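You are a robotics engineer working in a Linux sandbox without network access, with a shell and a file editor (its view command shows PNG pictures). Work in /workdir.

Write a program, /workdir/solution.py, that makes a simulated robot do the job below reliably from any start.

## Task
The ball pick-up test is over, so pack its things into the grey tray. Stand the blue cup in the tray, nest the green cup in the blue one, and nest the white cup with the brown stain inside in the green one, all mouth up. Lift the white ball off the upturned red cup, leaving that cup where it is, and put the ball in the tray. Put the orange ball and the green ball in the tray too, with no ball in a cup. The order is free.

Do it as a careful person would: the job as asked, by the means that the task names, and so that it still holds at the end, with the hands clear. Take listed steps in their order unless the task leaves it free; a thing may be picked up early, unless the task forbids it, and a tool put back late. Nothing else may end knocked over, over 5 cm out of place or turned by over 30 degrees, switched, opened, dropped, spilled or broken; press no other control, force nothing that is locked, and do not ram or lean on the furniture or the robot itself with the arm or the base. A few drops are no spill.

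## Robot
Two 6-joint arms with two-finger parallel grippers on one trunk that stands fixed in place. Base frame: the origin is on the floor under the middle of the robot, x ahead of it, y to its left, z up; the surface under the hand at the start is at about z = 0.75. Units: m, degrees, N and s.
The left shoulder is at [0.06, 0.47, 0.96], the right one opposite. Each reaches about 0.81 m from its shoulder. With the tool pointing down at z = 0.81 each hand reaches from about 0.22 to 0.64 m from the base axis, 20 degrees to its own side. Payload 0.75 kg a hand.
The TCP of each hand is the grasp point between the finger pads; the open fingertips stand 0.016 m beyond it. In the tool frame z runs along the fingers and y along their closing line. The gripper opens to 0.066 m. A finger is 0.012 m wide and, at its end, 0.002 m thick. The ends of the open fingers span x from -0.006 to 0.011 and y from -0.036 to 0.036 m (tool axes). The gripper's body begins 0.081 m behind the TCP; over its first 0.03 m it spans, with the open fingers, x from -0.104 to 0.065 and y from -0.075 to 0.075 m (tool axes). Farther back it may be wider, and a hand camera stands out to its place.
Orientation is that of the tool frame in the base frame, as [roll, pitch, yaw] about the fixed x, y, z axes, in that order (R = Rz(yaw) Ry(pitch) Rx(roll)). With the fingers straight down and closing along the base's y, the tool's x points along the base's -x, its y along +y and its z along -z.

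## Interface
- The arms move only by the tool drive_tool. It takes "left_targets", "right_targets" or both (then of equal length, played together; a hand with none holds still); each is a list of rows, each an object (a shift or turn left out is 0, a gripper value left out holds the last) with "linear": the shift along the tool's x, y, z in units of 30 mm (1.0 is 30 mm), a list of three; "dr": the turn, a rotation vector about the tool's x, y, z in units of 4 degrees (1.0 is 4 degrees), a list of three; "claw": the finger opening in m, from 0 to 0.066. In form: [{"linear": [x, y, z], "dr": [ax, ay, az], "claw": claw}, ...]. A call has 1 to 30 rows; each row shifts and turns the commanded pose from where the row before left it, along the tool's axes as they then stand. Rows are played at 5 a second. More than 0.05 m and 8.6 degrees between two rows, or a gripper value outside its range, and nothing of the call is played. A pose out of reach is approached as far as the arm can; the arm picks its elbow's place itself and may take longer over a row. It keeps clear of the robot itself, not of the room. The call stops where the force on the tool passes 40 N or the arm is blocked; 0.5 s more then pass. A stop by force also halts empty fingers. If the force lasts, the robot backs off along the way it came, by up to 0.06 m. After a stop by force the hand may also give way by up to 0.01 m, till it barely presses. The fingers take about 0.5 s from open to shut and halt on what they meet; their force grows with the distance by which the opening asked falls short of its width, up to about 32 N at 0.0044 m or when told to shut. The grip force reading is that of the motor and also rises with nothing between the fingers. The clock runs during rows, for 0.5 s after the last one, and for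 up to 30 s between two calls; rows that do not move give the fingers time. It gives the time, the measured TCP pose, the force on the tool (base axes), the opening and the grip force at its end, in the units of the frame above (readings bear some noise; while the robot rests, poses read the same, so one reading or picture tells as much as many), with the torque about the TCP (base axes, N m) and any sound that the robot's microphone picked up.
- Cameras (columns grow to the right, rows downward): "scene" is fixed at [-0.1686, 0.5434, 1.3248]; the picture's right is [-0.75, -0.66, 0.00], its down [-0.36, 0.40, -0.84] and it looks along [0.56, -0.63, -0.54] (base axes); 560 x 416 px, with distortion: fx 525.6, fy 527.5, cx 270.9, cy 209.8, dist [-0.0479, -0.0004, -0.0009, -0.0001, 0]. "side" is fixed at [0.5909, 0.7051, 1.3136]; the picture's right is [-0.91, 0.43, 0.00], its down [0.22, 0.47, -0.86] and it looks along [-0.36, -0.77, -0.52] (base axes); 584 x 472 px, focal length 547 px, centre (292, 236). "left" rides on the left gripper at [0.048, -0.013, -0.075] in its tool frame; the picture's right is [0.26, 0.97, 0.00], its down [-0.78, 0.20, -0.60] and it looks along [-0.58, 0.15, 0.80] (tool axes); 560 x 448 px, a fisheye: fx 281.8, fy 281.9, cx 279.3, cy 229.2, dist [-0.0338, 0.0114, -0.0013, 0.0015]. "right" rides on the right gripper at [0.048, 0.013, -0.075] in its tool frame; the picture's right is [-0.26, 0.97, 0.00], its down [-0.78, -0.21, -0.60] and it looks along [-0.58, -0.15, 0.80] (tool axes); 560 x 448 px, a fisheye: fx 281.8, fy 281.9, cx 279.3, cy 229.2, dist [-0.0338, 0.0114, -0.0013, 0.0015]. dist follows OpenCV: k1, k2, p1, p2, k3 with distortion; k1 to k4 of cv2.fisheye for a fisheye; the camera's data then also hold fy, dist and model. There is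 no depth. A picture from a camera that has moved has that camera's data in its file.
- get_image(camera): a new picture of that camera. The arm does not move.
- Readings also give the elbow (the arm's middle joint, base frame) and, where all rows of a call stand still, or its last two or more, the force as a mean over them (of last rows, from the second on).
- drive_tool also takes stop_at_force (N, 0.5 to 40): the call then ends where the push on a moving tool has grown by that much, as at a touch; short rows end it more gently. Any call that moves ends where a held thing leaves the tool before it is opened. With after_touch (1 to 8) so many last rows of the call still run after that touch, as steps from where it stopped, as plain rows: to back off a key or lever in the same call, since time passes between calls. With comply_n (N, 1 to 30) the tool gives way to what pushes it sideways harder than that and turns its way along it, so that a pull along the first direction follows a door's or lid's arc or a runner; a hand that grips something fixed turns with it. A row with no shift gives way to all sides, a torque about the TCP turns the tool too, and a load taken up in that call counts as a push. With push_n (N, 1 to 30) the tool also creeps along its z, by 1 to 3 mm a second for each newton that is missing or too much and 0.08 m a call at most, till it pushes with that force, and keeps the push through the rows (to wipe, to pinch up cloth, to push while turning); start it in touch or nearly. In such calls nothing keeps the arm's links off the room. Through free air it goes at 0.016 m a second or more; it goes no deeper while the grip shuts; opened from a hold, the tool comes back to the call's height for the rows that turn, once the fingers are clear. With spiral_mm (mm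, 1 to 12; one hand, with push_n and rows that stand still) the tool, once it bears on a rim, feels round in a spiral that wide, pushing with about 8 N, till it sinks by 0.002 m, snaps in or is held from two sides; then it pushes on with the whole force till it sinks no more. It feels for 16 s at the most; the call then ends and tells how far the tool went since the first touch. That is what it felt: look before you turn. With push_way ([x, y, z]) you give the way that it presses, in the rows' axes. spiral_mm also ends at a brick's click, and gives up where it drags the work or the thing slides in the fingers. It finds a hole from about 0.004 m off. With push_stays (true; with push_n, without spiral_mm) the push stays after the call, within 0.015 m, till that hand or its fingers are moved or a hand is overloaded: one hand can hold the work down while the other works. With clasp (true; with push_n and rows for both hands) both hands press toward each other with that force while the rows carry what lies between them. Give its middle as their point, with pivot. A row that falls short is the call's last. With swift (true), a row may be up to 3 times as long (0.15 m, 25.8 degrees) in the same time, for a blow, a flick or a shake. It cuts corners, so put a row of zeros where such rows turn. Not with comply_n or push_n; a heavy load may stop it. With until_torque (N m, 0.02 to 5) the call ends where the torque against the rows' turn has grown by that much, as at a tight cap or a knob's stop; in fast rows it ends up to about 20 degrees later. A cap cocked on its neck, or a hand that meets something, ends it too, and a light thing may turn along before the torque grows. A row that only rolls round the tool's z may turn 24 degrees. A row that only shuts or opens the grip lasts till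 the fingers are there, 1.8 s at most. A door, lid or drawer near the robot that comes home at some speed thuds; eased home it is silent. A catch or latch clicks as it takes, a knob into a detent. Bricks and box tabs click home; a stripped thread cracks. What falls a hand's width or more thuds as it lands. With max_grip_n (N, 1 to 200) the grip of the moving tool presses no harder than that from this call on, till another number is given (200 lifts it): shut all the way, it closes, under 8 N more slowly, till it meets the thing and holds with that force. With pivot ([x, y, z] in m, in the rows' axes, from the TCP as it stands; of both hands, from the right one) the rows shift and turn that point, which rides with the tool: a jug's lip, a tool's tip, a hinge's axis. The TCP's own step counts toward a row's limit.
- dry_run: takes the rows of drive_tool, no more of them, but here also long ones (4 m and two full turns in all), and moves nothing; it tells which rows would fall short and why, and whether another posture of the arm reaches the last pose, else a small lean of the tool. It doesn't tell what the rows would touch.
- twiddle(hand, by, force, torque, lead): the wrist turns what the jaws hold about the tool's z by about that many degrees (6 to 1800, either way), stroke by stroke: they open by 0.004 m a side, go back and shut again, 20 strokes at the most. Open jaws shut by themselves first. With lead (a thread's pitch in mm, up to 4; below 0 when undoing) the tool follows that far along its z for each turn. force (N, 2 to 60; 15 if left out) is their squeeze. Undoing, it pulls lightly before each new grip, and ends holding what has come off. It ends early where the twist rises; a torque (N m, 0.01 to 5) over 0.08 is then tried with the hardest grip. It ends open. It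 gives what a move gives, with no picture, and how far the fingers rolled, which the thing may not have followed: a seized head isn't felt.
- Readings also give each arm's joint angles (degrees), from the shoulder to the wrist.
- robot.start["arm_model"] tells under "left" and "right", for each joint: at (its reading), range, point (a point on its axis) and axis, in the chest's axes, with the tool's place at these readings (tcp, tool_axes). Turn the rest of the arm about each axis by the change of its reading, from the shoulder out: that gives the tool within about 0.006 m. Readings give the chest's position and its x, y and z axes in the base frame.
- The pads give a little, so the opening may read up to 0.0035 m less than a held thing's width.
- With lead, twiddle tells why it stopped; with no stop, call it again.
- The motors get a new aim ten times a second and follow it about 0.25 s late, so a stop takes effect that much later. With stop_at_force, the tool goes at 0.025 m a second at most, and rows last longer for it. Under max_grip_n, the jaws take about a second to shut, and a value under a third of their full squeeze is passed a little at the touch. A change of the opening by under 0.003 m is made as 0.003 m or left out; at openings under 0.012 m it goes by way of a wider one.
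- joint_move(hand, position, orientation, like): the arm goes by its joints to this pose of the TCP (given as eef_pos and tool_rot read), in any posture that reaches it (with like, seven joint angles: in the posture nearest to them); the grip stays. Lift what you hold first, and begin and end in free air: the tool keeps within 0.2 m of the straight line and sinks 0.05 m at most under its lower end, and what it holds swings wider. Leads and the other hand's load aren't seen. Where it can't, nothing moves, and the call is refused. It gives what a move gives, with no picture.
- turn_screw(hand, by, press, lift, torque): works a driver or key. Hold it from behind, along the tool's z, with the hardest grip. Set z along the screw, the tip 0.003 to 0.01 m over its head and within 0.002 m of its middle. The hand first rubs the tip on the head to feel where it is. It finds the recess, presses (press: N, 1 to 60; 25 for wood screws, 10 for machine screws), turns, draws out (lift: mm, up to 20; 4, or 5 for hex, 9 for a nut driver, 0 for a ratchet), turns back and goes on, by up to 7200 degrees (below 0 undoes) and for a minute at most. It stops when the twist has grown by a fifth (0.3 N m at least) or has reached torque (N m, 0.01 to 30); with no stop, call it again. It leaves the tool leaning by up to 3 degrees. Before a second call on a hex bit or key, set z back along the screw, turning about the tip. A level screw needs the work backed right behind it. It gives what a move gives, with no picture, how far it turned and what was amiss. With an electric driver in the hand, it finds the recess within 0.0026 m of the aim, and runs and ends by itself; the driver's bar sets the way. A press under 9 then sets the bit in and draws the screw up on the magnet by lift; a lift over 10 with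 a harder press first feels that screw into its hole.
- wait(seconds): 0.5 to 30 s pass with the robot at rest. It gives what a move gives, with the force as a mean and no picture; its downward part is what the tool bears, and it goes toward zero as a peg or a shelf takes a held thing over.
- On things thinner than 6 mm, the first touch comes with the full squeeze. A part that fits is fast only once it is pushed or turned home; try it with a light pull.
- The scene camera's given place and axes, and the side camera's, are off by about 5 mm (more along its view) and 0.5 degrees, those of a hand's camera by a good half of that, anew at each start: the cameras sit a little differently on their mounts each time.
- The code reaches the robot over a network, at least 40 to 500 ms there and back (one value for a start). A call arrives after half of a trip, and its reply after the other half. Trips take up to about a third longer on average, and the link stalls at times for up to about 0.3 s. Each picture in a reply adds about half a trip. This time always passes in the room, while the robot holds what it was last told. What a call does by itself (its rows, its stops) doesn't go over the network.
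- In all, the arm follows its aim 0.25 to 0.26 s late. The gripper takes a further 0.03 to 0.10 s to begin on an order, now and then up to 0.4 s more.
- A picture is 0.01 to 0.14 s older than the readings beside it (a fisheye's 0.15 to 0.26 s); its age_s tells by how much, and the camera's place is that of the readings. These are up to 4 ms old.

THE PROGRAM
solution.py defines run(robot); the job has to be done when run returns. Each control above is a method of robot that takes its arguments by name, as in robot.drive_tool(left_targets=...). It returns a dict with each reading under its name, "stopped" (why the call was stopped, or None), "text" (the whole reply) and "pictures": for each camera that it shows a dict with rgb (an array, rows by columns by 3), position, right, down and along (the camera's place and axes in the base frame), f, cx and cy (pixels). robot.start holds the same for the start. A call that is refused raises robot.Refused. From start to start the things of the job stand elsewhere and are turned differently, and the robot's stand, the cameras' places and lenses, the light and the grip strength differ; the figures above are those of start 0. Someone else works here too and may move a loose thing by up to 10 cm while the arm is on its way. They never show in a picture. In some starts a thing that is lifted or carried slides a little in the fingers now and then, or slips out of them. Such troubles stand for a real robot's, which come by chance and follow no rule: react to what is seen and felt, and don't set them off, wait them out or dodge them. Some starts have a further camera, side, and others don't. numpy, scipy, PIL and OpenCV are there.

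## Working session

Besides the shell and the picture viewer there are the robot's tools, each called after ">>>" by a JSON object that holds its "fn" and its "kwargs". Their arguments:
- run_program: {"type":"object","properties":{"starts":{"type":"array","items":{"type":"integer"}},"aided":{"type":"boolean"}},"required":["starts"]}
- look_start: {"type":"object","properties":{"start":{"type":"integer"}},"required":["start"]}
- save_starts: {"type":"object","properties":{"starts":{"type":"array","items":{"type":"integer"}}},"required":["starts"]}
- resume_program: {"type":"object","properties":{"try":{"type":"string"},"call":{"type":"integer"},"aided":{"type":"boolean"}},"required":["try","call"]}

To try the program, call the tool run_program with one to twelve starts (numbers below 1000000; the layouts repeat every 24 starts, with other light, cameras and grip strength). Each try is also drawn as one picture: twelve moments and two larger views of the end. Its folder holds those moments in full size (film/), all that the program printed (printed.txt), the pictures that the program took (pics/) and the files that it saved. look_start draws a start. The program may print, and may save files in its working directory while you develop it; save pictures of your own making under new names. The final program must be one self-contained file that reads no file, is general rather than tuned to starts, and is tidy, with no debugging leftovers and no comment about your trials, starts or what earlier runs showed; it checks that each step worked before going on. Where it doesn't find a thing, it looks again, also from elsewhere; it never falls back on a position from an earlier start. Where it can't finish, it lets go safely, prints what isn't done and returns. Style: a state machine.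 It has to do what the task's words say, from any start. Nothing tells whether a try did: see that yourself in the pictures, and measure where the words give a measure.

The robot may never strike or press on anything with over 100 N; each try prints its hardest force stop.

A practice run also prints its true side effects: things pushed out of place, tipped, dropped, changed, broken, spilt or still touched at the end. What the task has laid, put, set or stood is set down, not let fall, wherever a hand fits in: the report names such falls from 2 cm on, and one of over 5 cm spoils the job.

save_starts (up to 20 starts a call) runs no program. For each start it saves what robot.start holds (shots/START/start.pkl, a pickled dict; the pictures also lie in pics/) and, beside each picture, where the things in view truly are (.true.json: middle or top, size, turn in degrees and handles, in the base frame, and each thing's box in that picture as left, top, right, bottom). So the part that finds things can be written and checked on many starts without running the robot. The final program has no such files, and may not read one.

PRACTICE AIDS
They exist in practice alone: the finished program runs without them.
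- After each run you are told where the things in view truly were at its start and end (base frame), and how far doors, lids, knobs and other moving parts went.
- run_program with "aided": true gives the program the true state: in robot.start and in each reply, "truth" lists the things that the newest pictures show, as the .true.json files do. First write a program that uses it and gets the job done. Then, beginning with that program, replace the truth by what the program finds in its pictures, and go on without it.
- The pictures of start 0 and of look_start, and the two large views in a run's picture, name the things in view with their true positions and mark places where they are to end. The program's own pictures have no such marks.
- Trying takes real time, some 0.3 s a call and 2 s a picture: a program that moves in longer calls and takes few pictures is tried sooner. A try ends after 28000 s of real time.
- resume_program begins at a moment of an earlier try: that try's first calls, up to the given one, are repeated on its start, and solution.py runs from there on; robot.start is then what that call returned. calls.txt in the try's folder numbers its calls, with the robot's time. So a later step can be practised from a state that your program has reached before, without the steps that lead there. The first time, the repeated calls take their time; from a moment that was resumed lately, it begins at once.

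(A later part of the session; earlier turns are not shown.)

View /workdir/view/l1.png

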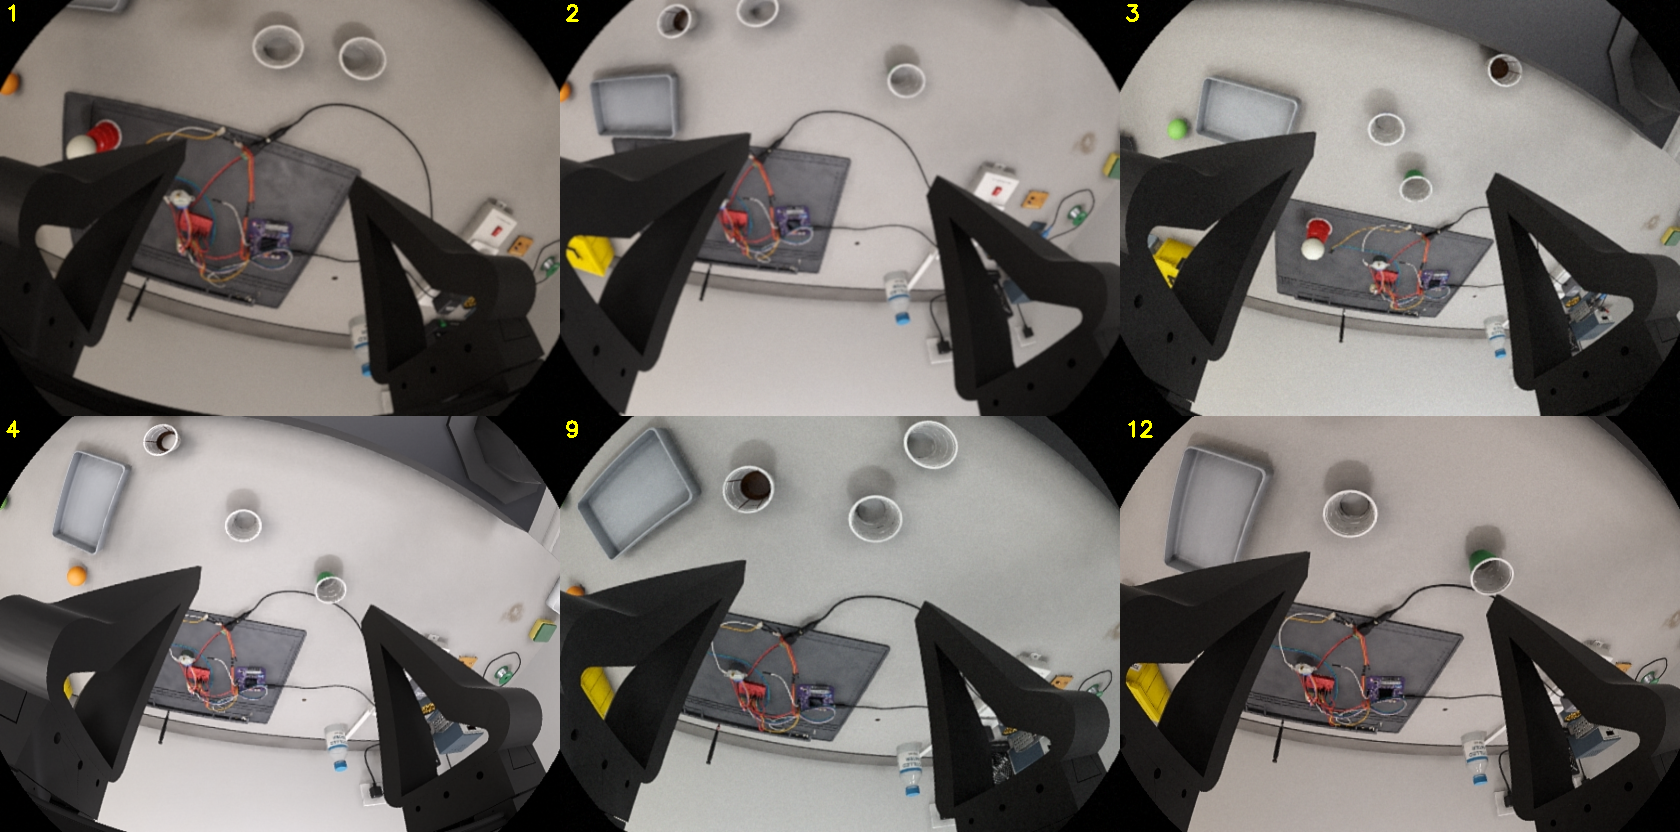

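View /workdir/view/cups.png

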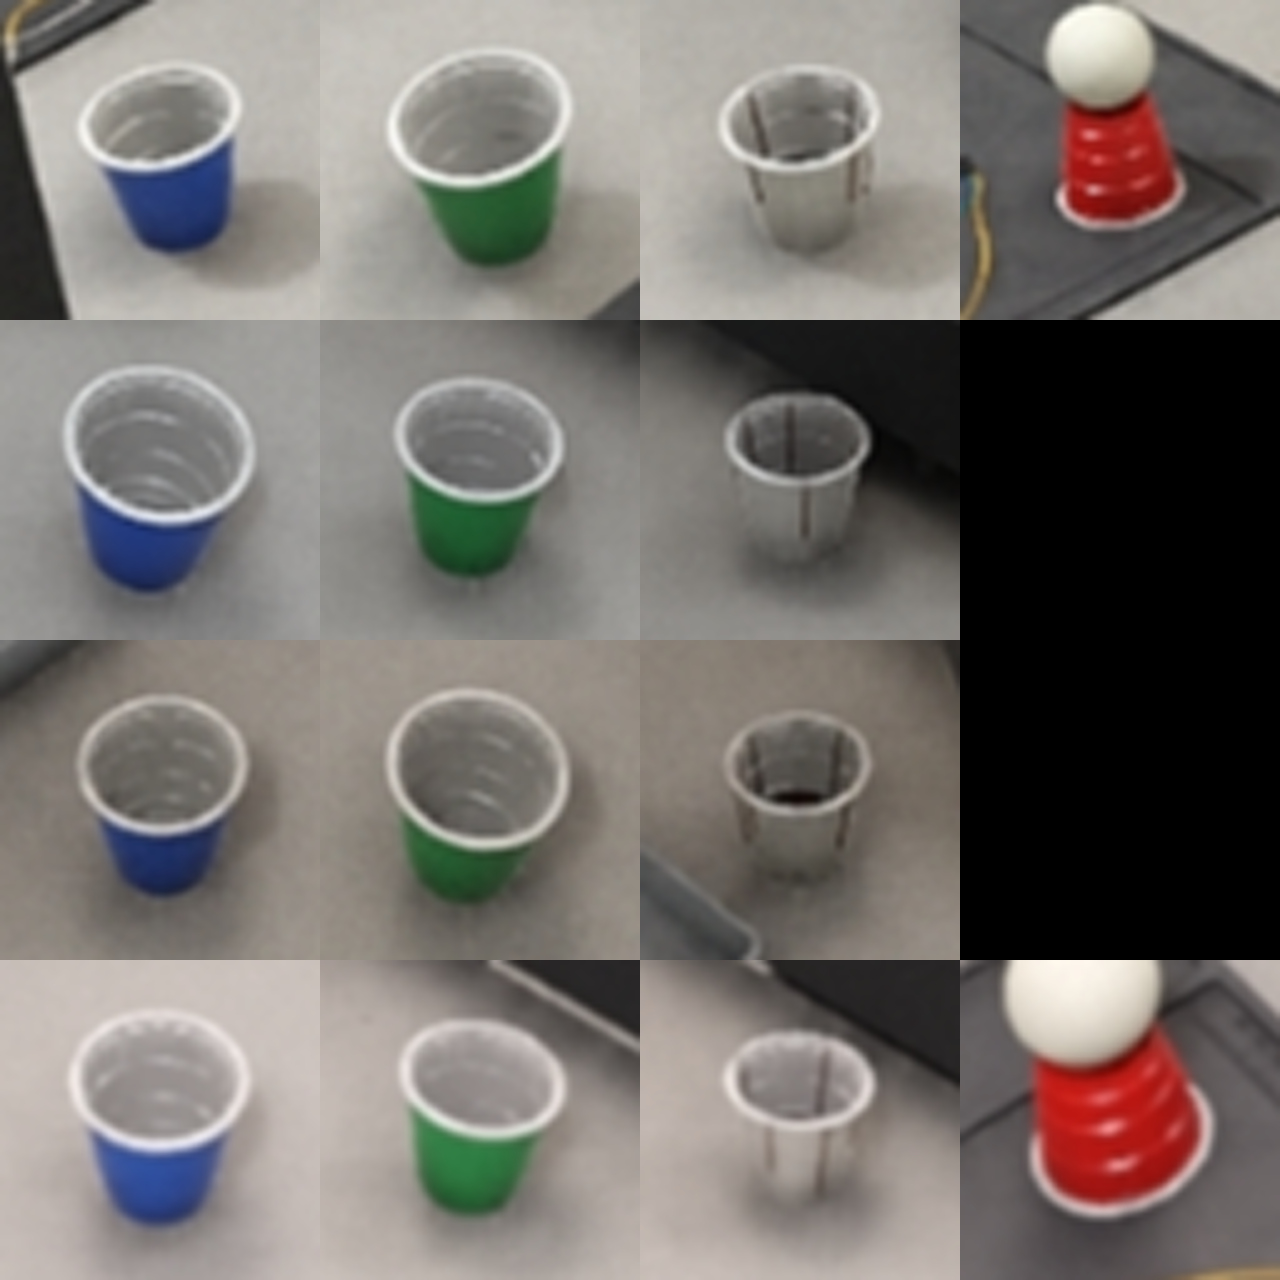

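```bash
cd /workdir; cat > solution.py <<'E'
import numpy as np, pickle, time
from scipy.spatial.transform import Rotation as Ro
def pose(r,h): return np.array(r[h+'_eef_pos']), Ro.from_euler('xyz',r[h+'_tool_rot'],degrees=True).as_matrix()
def rows_to(p0,R0,p1,R1,step=0.03,rot=6,claw=None):
    rv=Ro.from_matrix(R0.T@R1).as_rotvec()
    n=int(max(1,np.ceil(np.linalg.norm(p1-p0)/step),np.ceil(np.degrees(np.linalg.norm(rv))/rot)))
    rows=[];R=R0
    for i in range(n):
        rows.append({'linear':list(R.T@(p1-p0)/n/0.03),'dr':list(np.degrees(rv)/n/4)})
        R=R@Ro.from_rotvec(rv/n).as_matrix()
    return rows
def run(robot):
    s=robot.start
    print(s.keys())
    r=robot.drive_tool(left_targets=[{'linear':[0,0,0]}])
    print(r.keys(), list(r.get('pictures',{})))
    print(r['text'])
    for i in range(3):
        r=robot.drive_tool(left_targets=[{'linear':[0,0,0]}]); print(r['time'],r['left_eef_pos'],r['left_tool_rot'])
    for d in [[0,0,1],[0,0,1],[0,0,0],[0,0,-1],[0,0,0],[1,0,0],[0,0,0],[-1,0,0],[0,1,0],[0,-1,0],[0,0.1,0],[0,0.1,0],[0,0.1,0],[0,-0.1,0],[0,-0.1,0],[0,-0.1,0],[0.1,0,0],[0.1,0,0],[0.1,0,0],[-0.1,0,0],[-0.1,0,0],[-0.1,0,0],[0,0,.1],[0,0,.1],[0,0,.1],[0,0,-.1],[0,0,-.1],[0,0,-.1]]:
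        r=robot.drive_tool(left_targets=[{'linear':d}]); print(d,r['time'],r['left_eef_pos'],r['left_tool_rot'],r['left_ft_force'])
    r=robot.wait(seconds=1); print(r['text'])
    r=robot.get_image(camera='left'); print(r.keys(), r['text'], {k:v for k,v in r['pictures']['left'].items() if k!='rgb'})
    p,R=pose(r,'left')
    Rd=np.diag([-1.,1,-1])
    for t in [(0.34,-0.234,0.8),(0.4,-0.1,0.8),(0.4,0,0.8),(0.2,0.26,0.8),(0.637,0.12,0.82)]:
        rv=Ro.from_matrix(R.T@Rd).as_rotvec()
        q=robot.dry_run(left_targets=[{'linear':list(R.T@(np.array(t)-p)/0.03),'dr':list(np.degrees(rv)/4)}])
        print(t,q)
E
```

```text
(no output)
```

>>> {"fn": "run_program", "kwargs": {"starts": [0], "aided": true}}

```text
start 0: the program crashed; ended at 28 s after 34 calls; force stops 0; side effects: none; picture: runs/003_start0/film.png
truly, at the start (base frame, m): small plastic cup middle [0.425, 0.239, 0.772], turned 115.0 degrees; ball tray top [0.336, -0.028, 0.754], turned 106.0 degrees; small plastic cup middle [0.281, 0.282, 0.772], turned -99.0 degrees; stained plastic cup middle [0.343, 0.163, 0.772], turned -14.0 degrees; table tennis ball middle [0.587, 0.07, 0.816], turned -90.0 degrees; table tennis ball middle [0.524, -0.099, 0.77], turned -85.0 degrees; table tennis ball middle [0.34, -0.174, 0.77], turned 44.0 degrees; ball tray middle [0.336, -0.028, 0.764], turned 106.0 degrees; barrel power plug middle [0.52, 0.297, 0.761], turned -124.0 degrees; barrel power jack middle [0.546, 0.279, 0.76], turned -124.0 degrees; small plastic cup middle [0.587, 0.07, 0.774], turned -90.0 degrees; taped wire joint middle [0.541, 0.246, 0.755], turned -104.0 degrees; red spare wire middle [0.58, 0.284, 0.759]; orange extension wire middle [0.584, 0.283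, 0.76]; brown extension wire middle [0.585, 0.281, 0.76]; motor power cord middle [0.513, 0.492, 0.758]
truly, at the end (base frame, m): small plastic cup middle [0.425, 0.239, 0.772], turned 115.0 degrees; ball tray top [0.336, -0.028, 0.754], turned 106.0 degrees; small plastic cup middle [0.281, 0.282, 0.772], turned -99.0 degrees; stained plastic cup middle [0.343, 0.163, 0.772], turned -14.0 degrees; table tennis ball middle [0.587, 0.07, 0.816], turned -90.0 degrees; table tennis ball middle [0.524, -0.099, 0.77], turned -85.0 degrees; table tennis ball middle [0.34, -0.174, 0.77], turned 44.0 degrees; ball tray middle [0.336, -0.028, 0.764], turned 106.0 degrees; barrel power plug middle [0.52, 0.297, 0.761], turned -124.0 degrees; barrel power jack middle [0.546, 0.279, 0.76], turned -124.0 degrees; taped wire joint middle [0.541, 0.246, 0.755], turned -104.0 degrees; red spare wire middle [0.58, 0.284, 0.759]; orange extension wire middle [0.584, 0.283, 0.76]; brown extension wire middle [0.585, 0.281, 0.76]; small plastic cup middle [0.587, 0.07, 0.774], turned -90.0 degrees; motor power cord middle [0.513, 0.492, 0.758]
 [0.3934, 0.3064, 1.031] [179.4, -1.3, 179.9] [14.3, -5.8, 6.2]
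[-0.1, 0, 0] 20.0 [0.3931, 0.3061, 1.0308] [179.4, -1.4, 179.9] [5.1, -2.9, -0.1]
[-0.1, 0, 0] 20.8 [0.3949, 0.3067, 1.0328] [179.6, -1.0, -180.0] [-9.7, 3.9, -6.5]
[-0.1, 0, 0] 21.6 [0.3972, 0.3074, 1.035] [179.7, -0.6, -180.0] [-12.9, 5.3, -7.4]
[0, 0, 0.1] 22.5 [0.398, 0.3079, 1.035] [179.8, -0.5, -180.0] [-10.9, 3.8, -3.0]
[0, 0, 0.1] 23.3 [0.4, 0.307, 1.0349] [180.0, 0.0, 180.0] [-3.2, 0.8, 3.1]
[0, 0, 0.1] 24.1 [0.4011, 0.3064, 1.0339] [-179.8, 0.2, -180.0] [2.7, -1.8, 7.1]
[0, 0, -0.1] 24.9 [0.4008, 0.3064, 1.033] [-179.9, 0.1, -180.0] [-5.6, 3.1, -0.6]
[0, 0, -0.1] 25.8 [0.3998, 0.3071, 1.0338] [179.9, -0.3, 180.0] [-13.2, 7.0, -8.1]
[0, 0, -0.1] 26.6 [0.3996, 0.3073, 1.0368] [179.9, -0.4, -180.0] [-13.9, 6.9, -7.6]
time: 28.2
left_eef_pos: [0.4001, 0.307, 1.0378]
left_tool_rot: [179.9, -0.3, -180.0]
left_ft_force: [-13.7, 6.1, -6.6]
left_mean force: [-13.97, 6.78, -7.43]
left_torque: [-0.2, -0.26, -0.03]
left_width: 0.066
left_finger_force: 0.1
left_joint angles: [25.6, 3.7, 0.0, 89.7, 0.1, 86.9, 25.6]
left_elbow: [0.131, 0.4359, 1.256]
right_eef_pos: [0.3535, -0.0285, 1.0131]
right_tool_rot: [-179.4, -0.5, -180.0]
right_ft_force: [-1.0, 0.5, 0.0]
right_mean force: [-0.18, 0.04, -0.2]
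right_torque: [-0.07, 0.01, 0.01]
right_width: 0.066
right_finger_force: 0.0
right_joint angles: [56.4, 40.4, 0.0, 37.5, 0.1, 103.0, 56.3]
right_elbow: [0.193, -0.27, 1.15]
chest position: [-0.0, 0.0, 0.9599]
chest axes: [[1.0, 0.0, 0.0], [0.0, 1.0, 0.0], [0.0, 0.0, 1.0]]
dict_keys(['stopped', 'text', 'taken', 'truth', 'pictures']) taken {'position': array([0.3511, 0.2951, 1.1123]), 'right': array([-0.2562,  0.9666,  0.0038]), 'down': array([0.7789, 0.204 , 0.593 ]), 'along': array([ 0.5724,  0.1549, -0.8052]), 'f': 281.8, 'cx': 279.3, 'cy': 229.2, 'fy': 281.9, 'dist': array([-0.0338,  0.0114, -0.0013,  0.0015]), 'model': 'fisheye', 'age_s': 0.184}
Traceback (most recent call last):
  File "solution.py", line 24, in run
    p,R=pose(r,'left')
        ~~~~^^^^^^^^^^
  File "solution.py", line 3, in pose
    def pose(r,h): return np.array(r[h+'_eef_pos']), Ro.from_euler('xyz',r[h+'_tool_rot'],degrees=True).as_matrix()
                                   ~^^^^^^^^^^^^^^
KeyError: 'left_eef_pos'
```

```bash
cd /workdir; ls -R runs/003_start0 | head -30; head -70 runs/003_start0/printed.txt; head -5 runs/003_start0/calls.txt
```

```text
runs/003_start0:
calls.txt
film
film.png
pics
printed.txt
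solution.py

runs/003_start0/film:
00_0s.png
01_5s.png
02_5s.png
03_11s.png
04_11s.png
05_17s.png
06_17s.png
07_22s.png
08_22s.png
09_28s.png
10_28s.png
11_28s.png

runs/003_start0/pics:
000_left.json
000_left.png
000_right.json
000_right.png
000_scene.json
000_scene.png
000_side.json
dict_keys(['stopped', 'text', 'time', 'left_eef_pos', 'left_tool_rot', 'left_ft_force', 'left_torque', 'left_width', 'left_finger_force', 'left_joint angles', 'left_elbow', 'right_eef_pos', 'right_tool_rot', 'right_ft_force', 'right_torque', 'right_width', 'right_finger_force', 'right_joint angles', 'right_elbow', 'chest position', 'chest axes', 'truth', 'pictures', 'arm_model'])
dict_keys(['stopped', 'text', 'time', 'left_eef_pos', 'left_tool_rot', 'left_ft_force', 'left_mean force', 'left_torque', 'left_width', 'left_finger_force', 'left_joint angles', 'left_elbow', 'right_eef_pos', 'right_tool_rot', 'right_ft_force', 'right_mean force', 'right_torque', 'right_width', 'right_finger_force', 'right_joint angles', 'right_elbow', "left joints allow a turn about the tool's z of", 'chest position', 'chest axes', 'truth', 'pictures']) []
time: 0.8
left_eef_pos: [0.4012, 0.3068, 1.066]
left_tool_rot: [179.8, -0.6, 180.0]
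left_ft_force: [-1.1, 0.5, -0.8]
left_mean force: [-0.99, 0.87, -0.67]
left_torque: [-0.07, -0.02, -0.01]
left_width: 0.066
left_finger_force: 0.0
left_joint angles: [25.5, 4.1, 0.0, 83.9, 0.1, 92.8, 25.4]
left_elbow: [0.1333, 0.435, 1.2549]
right_eef_pos: [0.3534, -0.0285, 1.0131]
right_tool_rot: [-179.3, -0.5, -179.9]
right_ft_force: [-0.3, -0.4, -0.6]
right_mean force: [-0.93, -0.68, -0.19]
right_torque: [-0.1, -0.1, -0.03]
right_width: 0.066
right_finger_force: 0.0
right_joint angles: [56.4, 40.4, 0.0, 37.6, 0.1, 103.0, 56.3]
right_elbow: [0.193, -0.2699, 1.1499]
left joints allow a turn about the tool's z of: [200.0, -150.0]
chest position: [-0.0, 0.0, 0.9599]
chest axes: [[1.0, 0.0, 0.0], [0.0, 1.0, 0.0], [0.0, 0.0, 1.0]]
1.7 [0.4012, 0.3068, 1.066] [179.8, -0.6, 180.0]
2.5 [0.4012, 0.3068, 1.0661] [179.8, -0.6, 180.0]
3.3 [0.4012, 0.3068, 1.0661] [179.8, -0.6, 180.0]
[0, 0, 1] 4.2 [0.4016, 0.3074, 1.0392] [179.8, -0.6, 180.0] [7.6, -3.7, 6.2]
[0, 0, 1] 5.1 [0.4002, 0.3088, 1.0116] [179.9, -0.3, 180.0] [5.8, -3.8, 5.2]
[0, 0, 0] 5.9 [0.4003, 0.309, 1.0108] [-180.0, -0.3, 180.0] [5.1, -2.9, 6.1]
[0, 0, -1] 6.7 [0.3998, 0.3094, 1.0311] [179.6, -1.1, 180.0] [-7.7, 4.0, -7.6]
[0, 0, 0] 7.6 [0.3998, 0.3093, 1.0321] [179.6, -1.1, 180.0] [-7.4, 4.1, -7.7]
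[1, 0, 0] 8.4 [0.374, 0.3077, 1.0311] [179.4, -1.4, 180.0] [16.2, -7.6, 5.5]
[0, 0, 0] 9.2 [0.3727, 0.3077, 1.031] [179.3, -1.4, 180.0] [15.3, -6.2, 4.6]
[-1, 0, 0] 10.0 [0.3956, 0.3074, 1.0377] [179.9, -0.3, -180.0] [-13.0, 5.5, -7.4]
[0, 1, 0] 10.9 [0.4032, 0.336, 1.0299] [179.4, -1.5, 180.0] [16.5, -6.6, 5.6]
[0, -1, 0] 11.7 [0.3993, 0.3099, 1.0387] [179.9, -0.3, 180.0] [-13.5, 6.6, -7.0]
[0, 0.1, 0] 12.5 [0.3998, 0.3092, 1.0389] [179.9, -0.3, 180.0] [-8.1, 3.1, -4.6]
[0, 0.1, 0] 13.4 [0.4011, 0.3123, 1.0386] [179.9, -0.3, 180.0] [-0.9, 0.0, 1.4]
[0, 0.1, 0] 14.2 [0.4013, 0.3141, 1.0381] [179.9, -0.4, 179.9] [7.4, -4.2, 7.0]
[0, -0.1, 0] 15.0 [0.4012, 0.314, 1.0379] [179.8, -0.5, 179.9] [1.3, 0.8, 2.7]
[0, -0.1, 0] 15.8 [0.4004, 0.312, 1.0381] [179.8, -0.5, 179.9] [-6.9, 3.8, -2.2]
[0, -0.1, 0] 16.7 [0.3994, 0.3097, 1.0378] [179.8, -0.4, -180.0] [-10.8, 6.5, -4.8]
[0.1, 0, 0] 17.5 [0.3988, 0.3078, 1.038] [179.9, -0.4, -180.0] [4.7, -0.6, 5.1]
[0.1, 0, 0] 18.3 [0.3959, 0.3064, 1.0353] [179.7, -0.8, 179.9] [11.0, -5.1, 5.8]
[0.1, 0, 0] 19.2 [0.3934, 0.3064, 1.031] [179.4, -1.3, 179.9] [14.3, -5.8, 6.2]
[-0.1, 0, 0] 20.0 [0.3931, 0.3061, 1.0308] [179.4, -1.4, 179.9] [5.1, -2.9, -0.1]
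[-0.1, 0, 0] 20.8 [0.3949, 0.3067, 1.0328] [179.6, -1.0, -180.0] [-9.7, 3.9, -6.5]
[-0.1, 0, 0] 21.6 [0.3972, 0.3074, 1.035] [179.7, -0.6, -180.0] [-12.9, 5.3, -7.4]
[0, 0, 0.1] 22.5 [0.398, 0.3079, 1.035] [179.8, -0.5, -180.0] [-10.9, 3.8, -3.0]
[0, 0, 0.1] 23.3 [0.4, 0.307, 1.0349] [180.0, 0.0, 180.0] [-3.2, 0.8, 3.1]
[0, 0, 0.1] 24.1 [0.4011, 0.3064, 1.0339] [-179.8, 0.2, -180.0] [2.7, -1.8, 7.1]
[0, 0, -0.1] 24.9 [0.4008, 0.3064, 1.033] [-179.9, 0.1, -180.0] [-5.6, 3.1, -0.6]
[0, 0, -0.1] 25.8 [0.3998, 0.3071, 1.0338] [179.9, -0.3, 180.0] [-13.2, 7.0, -8.1]
[0, 0, -0.1] 26.6 [0.3996, 0.3073, 1.0368] [179.9, -0.4, -180.0] [-13.9, 6.9, -7.6]
time: 28.2
left_eef_pos: [0.4001, 0.307, 1.0378]
left_tool_rot: [179.9, -0.3, -180.0]
left_ft_force: [-13.7, 6.1, -6.6]
left_mean force: [-13.97, 6.78, -7.43]
left_torque: [-0.2, -0.26, -0.03]
left_width: 0.066
left_finger_force: 0.1
left_joint angles: [25.6, 3.7, 0.0, 89.7, 0.1, 86.9, 25.6]
left_elbow: [0.131, 0.4359, 1.256]
right_eef_pos: [0.3535, -0.0285, 1.0131]
right_tool_rot: [-179.4, -0.5, -180.0]
right_ft_force: [-1.0, 0.5, 0.0]
right_mean force: [-0.18, 0.04, -0.2]
right_torque: [-0.07, 0.01, 0.01]
1 0.8 s drive_tool
2 1.7 s drive_tool
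3 2.5 s drive_tool
4 3.3 s drive_tool
5 4.2 s drive_tool
```

```bash
cd /workdir; cat > dev/base0.py <<'E'
import numpy as np, pickle, time, cv2
from scipy.spatial.transform import Rotation
def rot(v): return Rotation.from_rotvec(v).as_matrix()
def rotvec(R): return Rotation.from_matrix(R).as_rotvec()
def unit(v): return v/np.linalg.norm(v,axis=-1,keepdims=True)
DOWN=np.diag([-1.,1,-1])
def tool_rot(yaw=0,lean=0):
    return rot([0,0,np.radians(yaw)])@rot([0,-np.radians(lean),0])@DOWN
class Chain:
    def __init__(s,m,chest):
        s.use=[i for i,a in enumerate(m['axis']) if np.linalg.norm(a)>0.5]
        s.at=np.radians(m['at'])[s.use]; s.range=np.radians(m['range'])[s.use]
        s.point=np.array(m['point'])[s.use]+chest; s.axis=unit(np.array(m['axis'])[s.use])
        s.tcp=np.array(m['tcp'])+chest; s.R=Rotation.from_matrix(np.array(m['tool_axes']).T).as_matrix()
    def fk(s,q):
        R=np.eye(3);t=np.zeros(3);ax=[];pt=[]
        for a,c,d in zip(s.axis,s.point,q-s.at):
            ax.append(R@a);pt.append(R@c+t)
            Q=rot(a*d); t=t+R@(c-Q@c); R=R@Q
        p=R@s.tcp+t
        ax=np.array(ax)
        return p,R@s.R,np.vstack([np.cross(ax,p-np.array(pt)).T,ax.T])
    def ik(s,p,R,q):
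        for _ in range(40):
            p0,R0,J=s.fk(q); e=np.r_[p-p0,rotvec(R@R0.T)]
            if np.abs(e).max()<1e-5: return q
            dq=np.linalg.solve(J.T@J+1e-5*np.eye(6),J.T@e); q=q+dq*min(1,0.3/np.abs(dq).max())
        return None
class Arm:
    def __init__(s,robot,h):
        s.robot=robot;s.h=h;s.chain=Chain(robot.start['arm_model'][h],np.array(robot.start['chest position']))
        s.read(robot.start); s.cp,s.cR=s.p.copy(),s.R.copy(); s.log=[]
    def read(s,r):
        h=s.h; s.r=r
        s.p=np.array(r[h+'_eef_pos']); s.R=Rotation.from_euler('xyz',r[h+'_tool_rot'],degrees=True).as_matrix()
        s.q=np.radians(r[h+'_joint angles'])[s.chain.use]; s.width=r[h+'_width']; s.f=np.array(r[h+'_ft_force'])
    def lag(s):
        return np.degrees(np.linalg.solve(s.chain.fk(s.q)[2],np.r_[s.cp-s.p,rotvec(s.cR@s.R.T)]))
    def drive(s,p,R,step=0.03,claw=None,rest=1,**kw):
        rv=rotvec(s.cR.T@R); d=p-s.cp
        n=int(max(1,np.ceil(np.linalg.norm(d)/step),np.ceil(np.degrees(np.linalg.norm(rv))/7)))
        rows=[];Q=s.cR
        for i in range(n):
            rows.append({'linear':list(Q.T@d/n/0.03),'dr':list(np.degrees(rv)/n/4)}); Q=Q@rot(rv/n)
        if claw is not None: rows[0]['claw']=claw
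        rows+=[{'linear':[0,0,0]}]*rest
        q0=s.q
        r=s.robot.drive_tool(**{s.h+'_targets':rows},**kw)
        s.cp,s.cR=np.array(p,float),R; s.read(r)
        if r['stopped']: print('STOPPED',r['stopped']); s.cp,s.cR=s.p.copy(),s.R.copy()
        print(s.h,'t',r['time'],'p',s.p,'err',np.round((s.p-p)*1000,1),'dq',np.round(np.degrees(s.q-q0),1),'lag',np.round(s.lag(),2),'f',s.f,'w',s.width,r[s.h+'_finger_force'])
        return r
    def goto(s,p,R,n=2,**kw):
        p=np.array(p,float)
        s.drive(p,R,**kw)
        for i in range(n):
            if np.linalg.norm(p-s.p)<0.0015: break
            s.drive(s.cp+(p-s.p),rot(rotvec(R@s.R.T))@s.cR)
E
cat dev/base0.py > solution.py; cat >> solution.py <<'E'
def run(robot):
    np.set_printoptions(suppress=True,linewidth=200)
    T=robot.start['truth']; 
    T=T['things'] if isinstance(T,dict) else T
    cups=[np.array(t['centre']) for t in T if t['name']=='small plastic cup' and t['tilt']<90]
    print(cups)
    cups.sort(key=lambda c:c[1])
    blue,green=cups[0],cups[1]
    tray=[np.array(t['centre']) for t in T if t['name']=='ball tray' and 'centre' in t][0]
    L=Arm(robot,'left'); Rr=Arm(robot,'right'); data=[]
    def snap(a,tag,cam=None):
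        r=robot.get_image(camera=cam or a.h)
        data.append(dict(tag=tag,h=a.h,p=a.p,R=a.R,q=a.q,w=a.width,pic=r['pictures'][cam or a.h],truth=r['truth']))
        print('snap',len(data),tag,[(t['name'],t['centre'],t['tilt']) for t in r['truth'] if 'cup' in t['name']])
        pickle.dump(data,open('data.pkl','wb'))
    Rr.goto([0.35,-0.35,1.0],DOWN)
    R=tool_rot(0,0)
    for z in [0.95,0.88,0.84,0.82,0.80]:
        L.goto([blue[0],blue[1],z],R); snap(L,f'blue{z}')
    L.drive(L.cp,L.cR,claw=0.0,max_grip_n=4,rest=4); snap(L,'grip')
    L.goto([blue[0],blue[1],0.875],R); snap(L,'lift')
    L.goto([green[0],green[1],0.875],R); snap(L,'over')
    for z in [0.855,0.83,0.82,0.812]:
        L.goto([green[0],green[1],z],R,step=0.015); snap(L,f'nest{z}')
    snap(L,'scene','scene')
    L.drive(L.cp,L.cR,claw=0.066,rest=3); snap(L,'open')
    L.goto([green[0],green[1],0.88],R); snap(L,'up')
    snap(L,'scene','scene')
    for t in [(0.34,-0.234,0.8),(0.4,-0.1,0.8),(0.4,0,0.8),(0.2,0.26,0.8),(0.637,0.12,0.82)]:
        q=robot.dry_run(left_targets=[{'linear':list(L.cR.T@(np.array(t)-L.cp)/0.03)}])
        print(t,q)
E
```

```text
(no output)
```

>>> {"fn": "run_program", "kwargs": {"starts": [0], "aided": true}}

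```text
start 0: the program ran to its end; ended at 48 s after 55 calls; force stops 0; side effects: none; picture: runs/004_start0/film.png
truly, at the start (base frame, m): small plastic cup middle [0.425, 0.239, 0.772], turned 115.0 degrees; ball tray top [0.336, -0.028, 0.754], turned 106.0 degrees; small plastic cup middle [0.281, 0.282, 0.772], turned -99.0 degrees; stained plastic cup middle [0.343, 0.163, 0.772], turned -14.0 degrees; table tennis ball middle [0.587, 0.07, 0.816], turned -90.0 degrees; table tennis ball middle [0.524, -0.099, 0.77], turned -85.0 degrees; table tennis ball middle [0.34, -0.174, 0.77], turned 44.0 degrees; ball tray middle [0.336, -0.028, 0.764], turned 106.0 degrees; barrel power plug middle [0.52, 0.297, 0.761], turned -124.0 degrees; barrel power jack middle [0.546, 0.279, 0.76], turned -124.0 degrees; small plastic cup middle [0.587, 0.07, 0.774], turned -90.0 degrees; taped wire joint middle [0.541, 0.246, 0.755], turned -104.0 degrees; red spare wire middle [0.58, 0.284, 0.759]; orange extension wire middle [0.584, 0.283, 0.76]; brown extension wire middle [0.585, 0.281, 0.76]; motor power cord middle [0.513, 0.492, 0.758]
truly, at the end (base frame, m): small plastic cup middle [0.284, 0.282, 0.779], turned 115.0 degrees; ball tray top [0.336, -0.028, 0.754], turned 106.0 degrees; small plastic cup middle [0.284, 0.282, 0.772], turned -98.0 degrees; stained plastic cup middle [0.343, 0.163, 0.772], turned -14.0 degrees; table tennis ball middle [0.587, 0.07, 0.816], turned -90.0 degrees; table tennis ball middle [0.524, -0.099, 0.77], turned -85.0 degrees; table tennis ball middle [0.34, -0.174, 0.77], turned 44.0 degrees; ball tray middle [0.336, -0.028, 0.764], turned 106.0 degrees; barrel power plug middle [0.52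, 0.297, 0.761], turned -124.0 degrees; barrel power jack middle [0.546, 0.279, 0.76], turned -124.0 degrees; taped wire joint middle [0.541, 0.246, 0.755], turned -104.0 degrees; bench scale tare button middle [0.474, -0.515, 0.769], slid to -0.0 (shut 0.0, open 0.002); red spare wire middle [0.58, 0.284, 0.759]; orange extension wire middle [0.584, 0.283, 0.76]; brown extension wire middle [0.585, 0.281, 0.76]; bench scale middle [0.56, -0.46, 0.759], turned -90.0 degrees
truly, parts that move: bench scale tare button slides from 0 (shut) to 2 (open) mm: -0 at the start, -0 to -0 on the way, -0 at the end
es the last pose from here)', 'truth': [{'name': 'small plastic cup', 'centre': [0.284, 0.282, 0.779], 'size': [0.05, 0.05, 0.045], 'yaw': 115.0, 'tilt': 0, 'foot_top_z': [0.756, 0.801]}, {'name': 'ball tray', 'top': [0.336, -0.028, 0.754], 'size': [0.164, 0.104], 'yaw': 106.0}, {'name': 'small plastic cup', 'centre': [0.284, 0.282, 0.772], 'size': [0.05, 0.05, 0.045], 'yaw': -98.0, 'tilt': 0, 'foot_top_z': [0.75, 0.795]}, {'name': 'stained plastic cup', 'centre': [0.343, 0.163, 0.772], 'size': [0.05, 0.05, 0.045], 'yaw': -14.0, 'tilt': 0, 'foot_top_z': [0.75, 0.795]}, {'name': 'table tennis ball', 'centre': [0.587, 0.07, 0.816], 'size': [0.04, 0.04, 0.04], 'yaw': -90.0, 'tilt': 0, 'foot_top_z': [0.796, 0.836]}, {'name': 'table tennis ball', 'centre': [0.524, -0.099, 0.77], 'size': [0.04, 0.04, 0.04], 'yaw': -85.0, 'tilt': 0, 'foot_top_z': [0.75, 0.79]}, {'name': 'table tennis ball', 'centre': [0.34, -0.174, 0.77], 'size': [0.04, 0.04, 0.04], 'yaw': 44.0, 'tilt': 0, 'foot_top_z': [0.75, 0.79]}, {'name': 'ball tray', 'centre': [0.336, -0.028, 0.764], 'size': [0.17, 0.11, 0.028], 'yaw': 106.0, 'tilt': 0, 'foot_top_z': [0.75, 0.778]}, {'name': 'barrel power plug', 'centre':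 [0.52, 0.297, 0.761], 'size': [0.01, 0.01, 0.042], 'yaw': -124.0, 'tilt': 88, 'foot_top_z': [0.755, 0.767]}, {'name': 'barrel power jack', 'centre': [0.546, 0.279, 0.76], 'size': [0.014, 0.012, 0.037], 'yaw': -124.0, 'tilt': 88, 'foot_top_z': [0.753, 0.767]}, {'name': 'taped wire joint', 'centre': [0.541, 0.246, 0.755], 'size': [0.04, 0.017, 0.007], 'yaw': -104.0, 'tilt': 2, 'foot_top_z': [0.752, 0.759]}, {'name': 'bench scale tare button', 'centre': [0.474, -0.515, 0.769], 'handles': [[0.474, -0.515, 0.771]], 'moves': 'slides', 'axis': [0.0, 0.0, -1.0], 'now': -0.0, 'shut_open': [0.0, 0.002]}, {'name': 'red spare wire', 'centre': [0.58, 0.284, 0.759], 'corners': [[0.627, 0.301, 0.753], [0.627, 0.301, 0.753], [0.548, 0.27, 0.768], [0.549, 0.265, 0.754]], 'top_z': 0.769}, {'name': 'orange extension wire', 'centre': [0.584, 0.283, 0.76], 'corners': [[0.63, 0.297, 0.753], [0.63, 0.297, 0.753], [0.553, 0.272, 0.769], [0.551, 0.264, 0.756]], 'top_z': 0.769}, {'name': 'brown extension wire', 'centre': [0.585, 0.281, 0.76], 'corners': [[0.63, 0.296, 0.753], [0.63, 0.296, 0.753], [0.554, 0.271, 0.769], [0.552, 0.263, 0.755]], 'top_z': 0.769}, {'name': 'bench scale', 'centre': [0.56, -0.46, 0.759], 'size': [0.17, 0.22, 0.018], 'yaw': -90.0, 'tilt': 0, 'foot_top_z': [0.75, 0.768]}], 'pictures': {}}
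```

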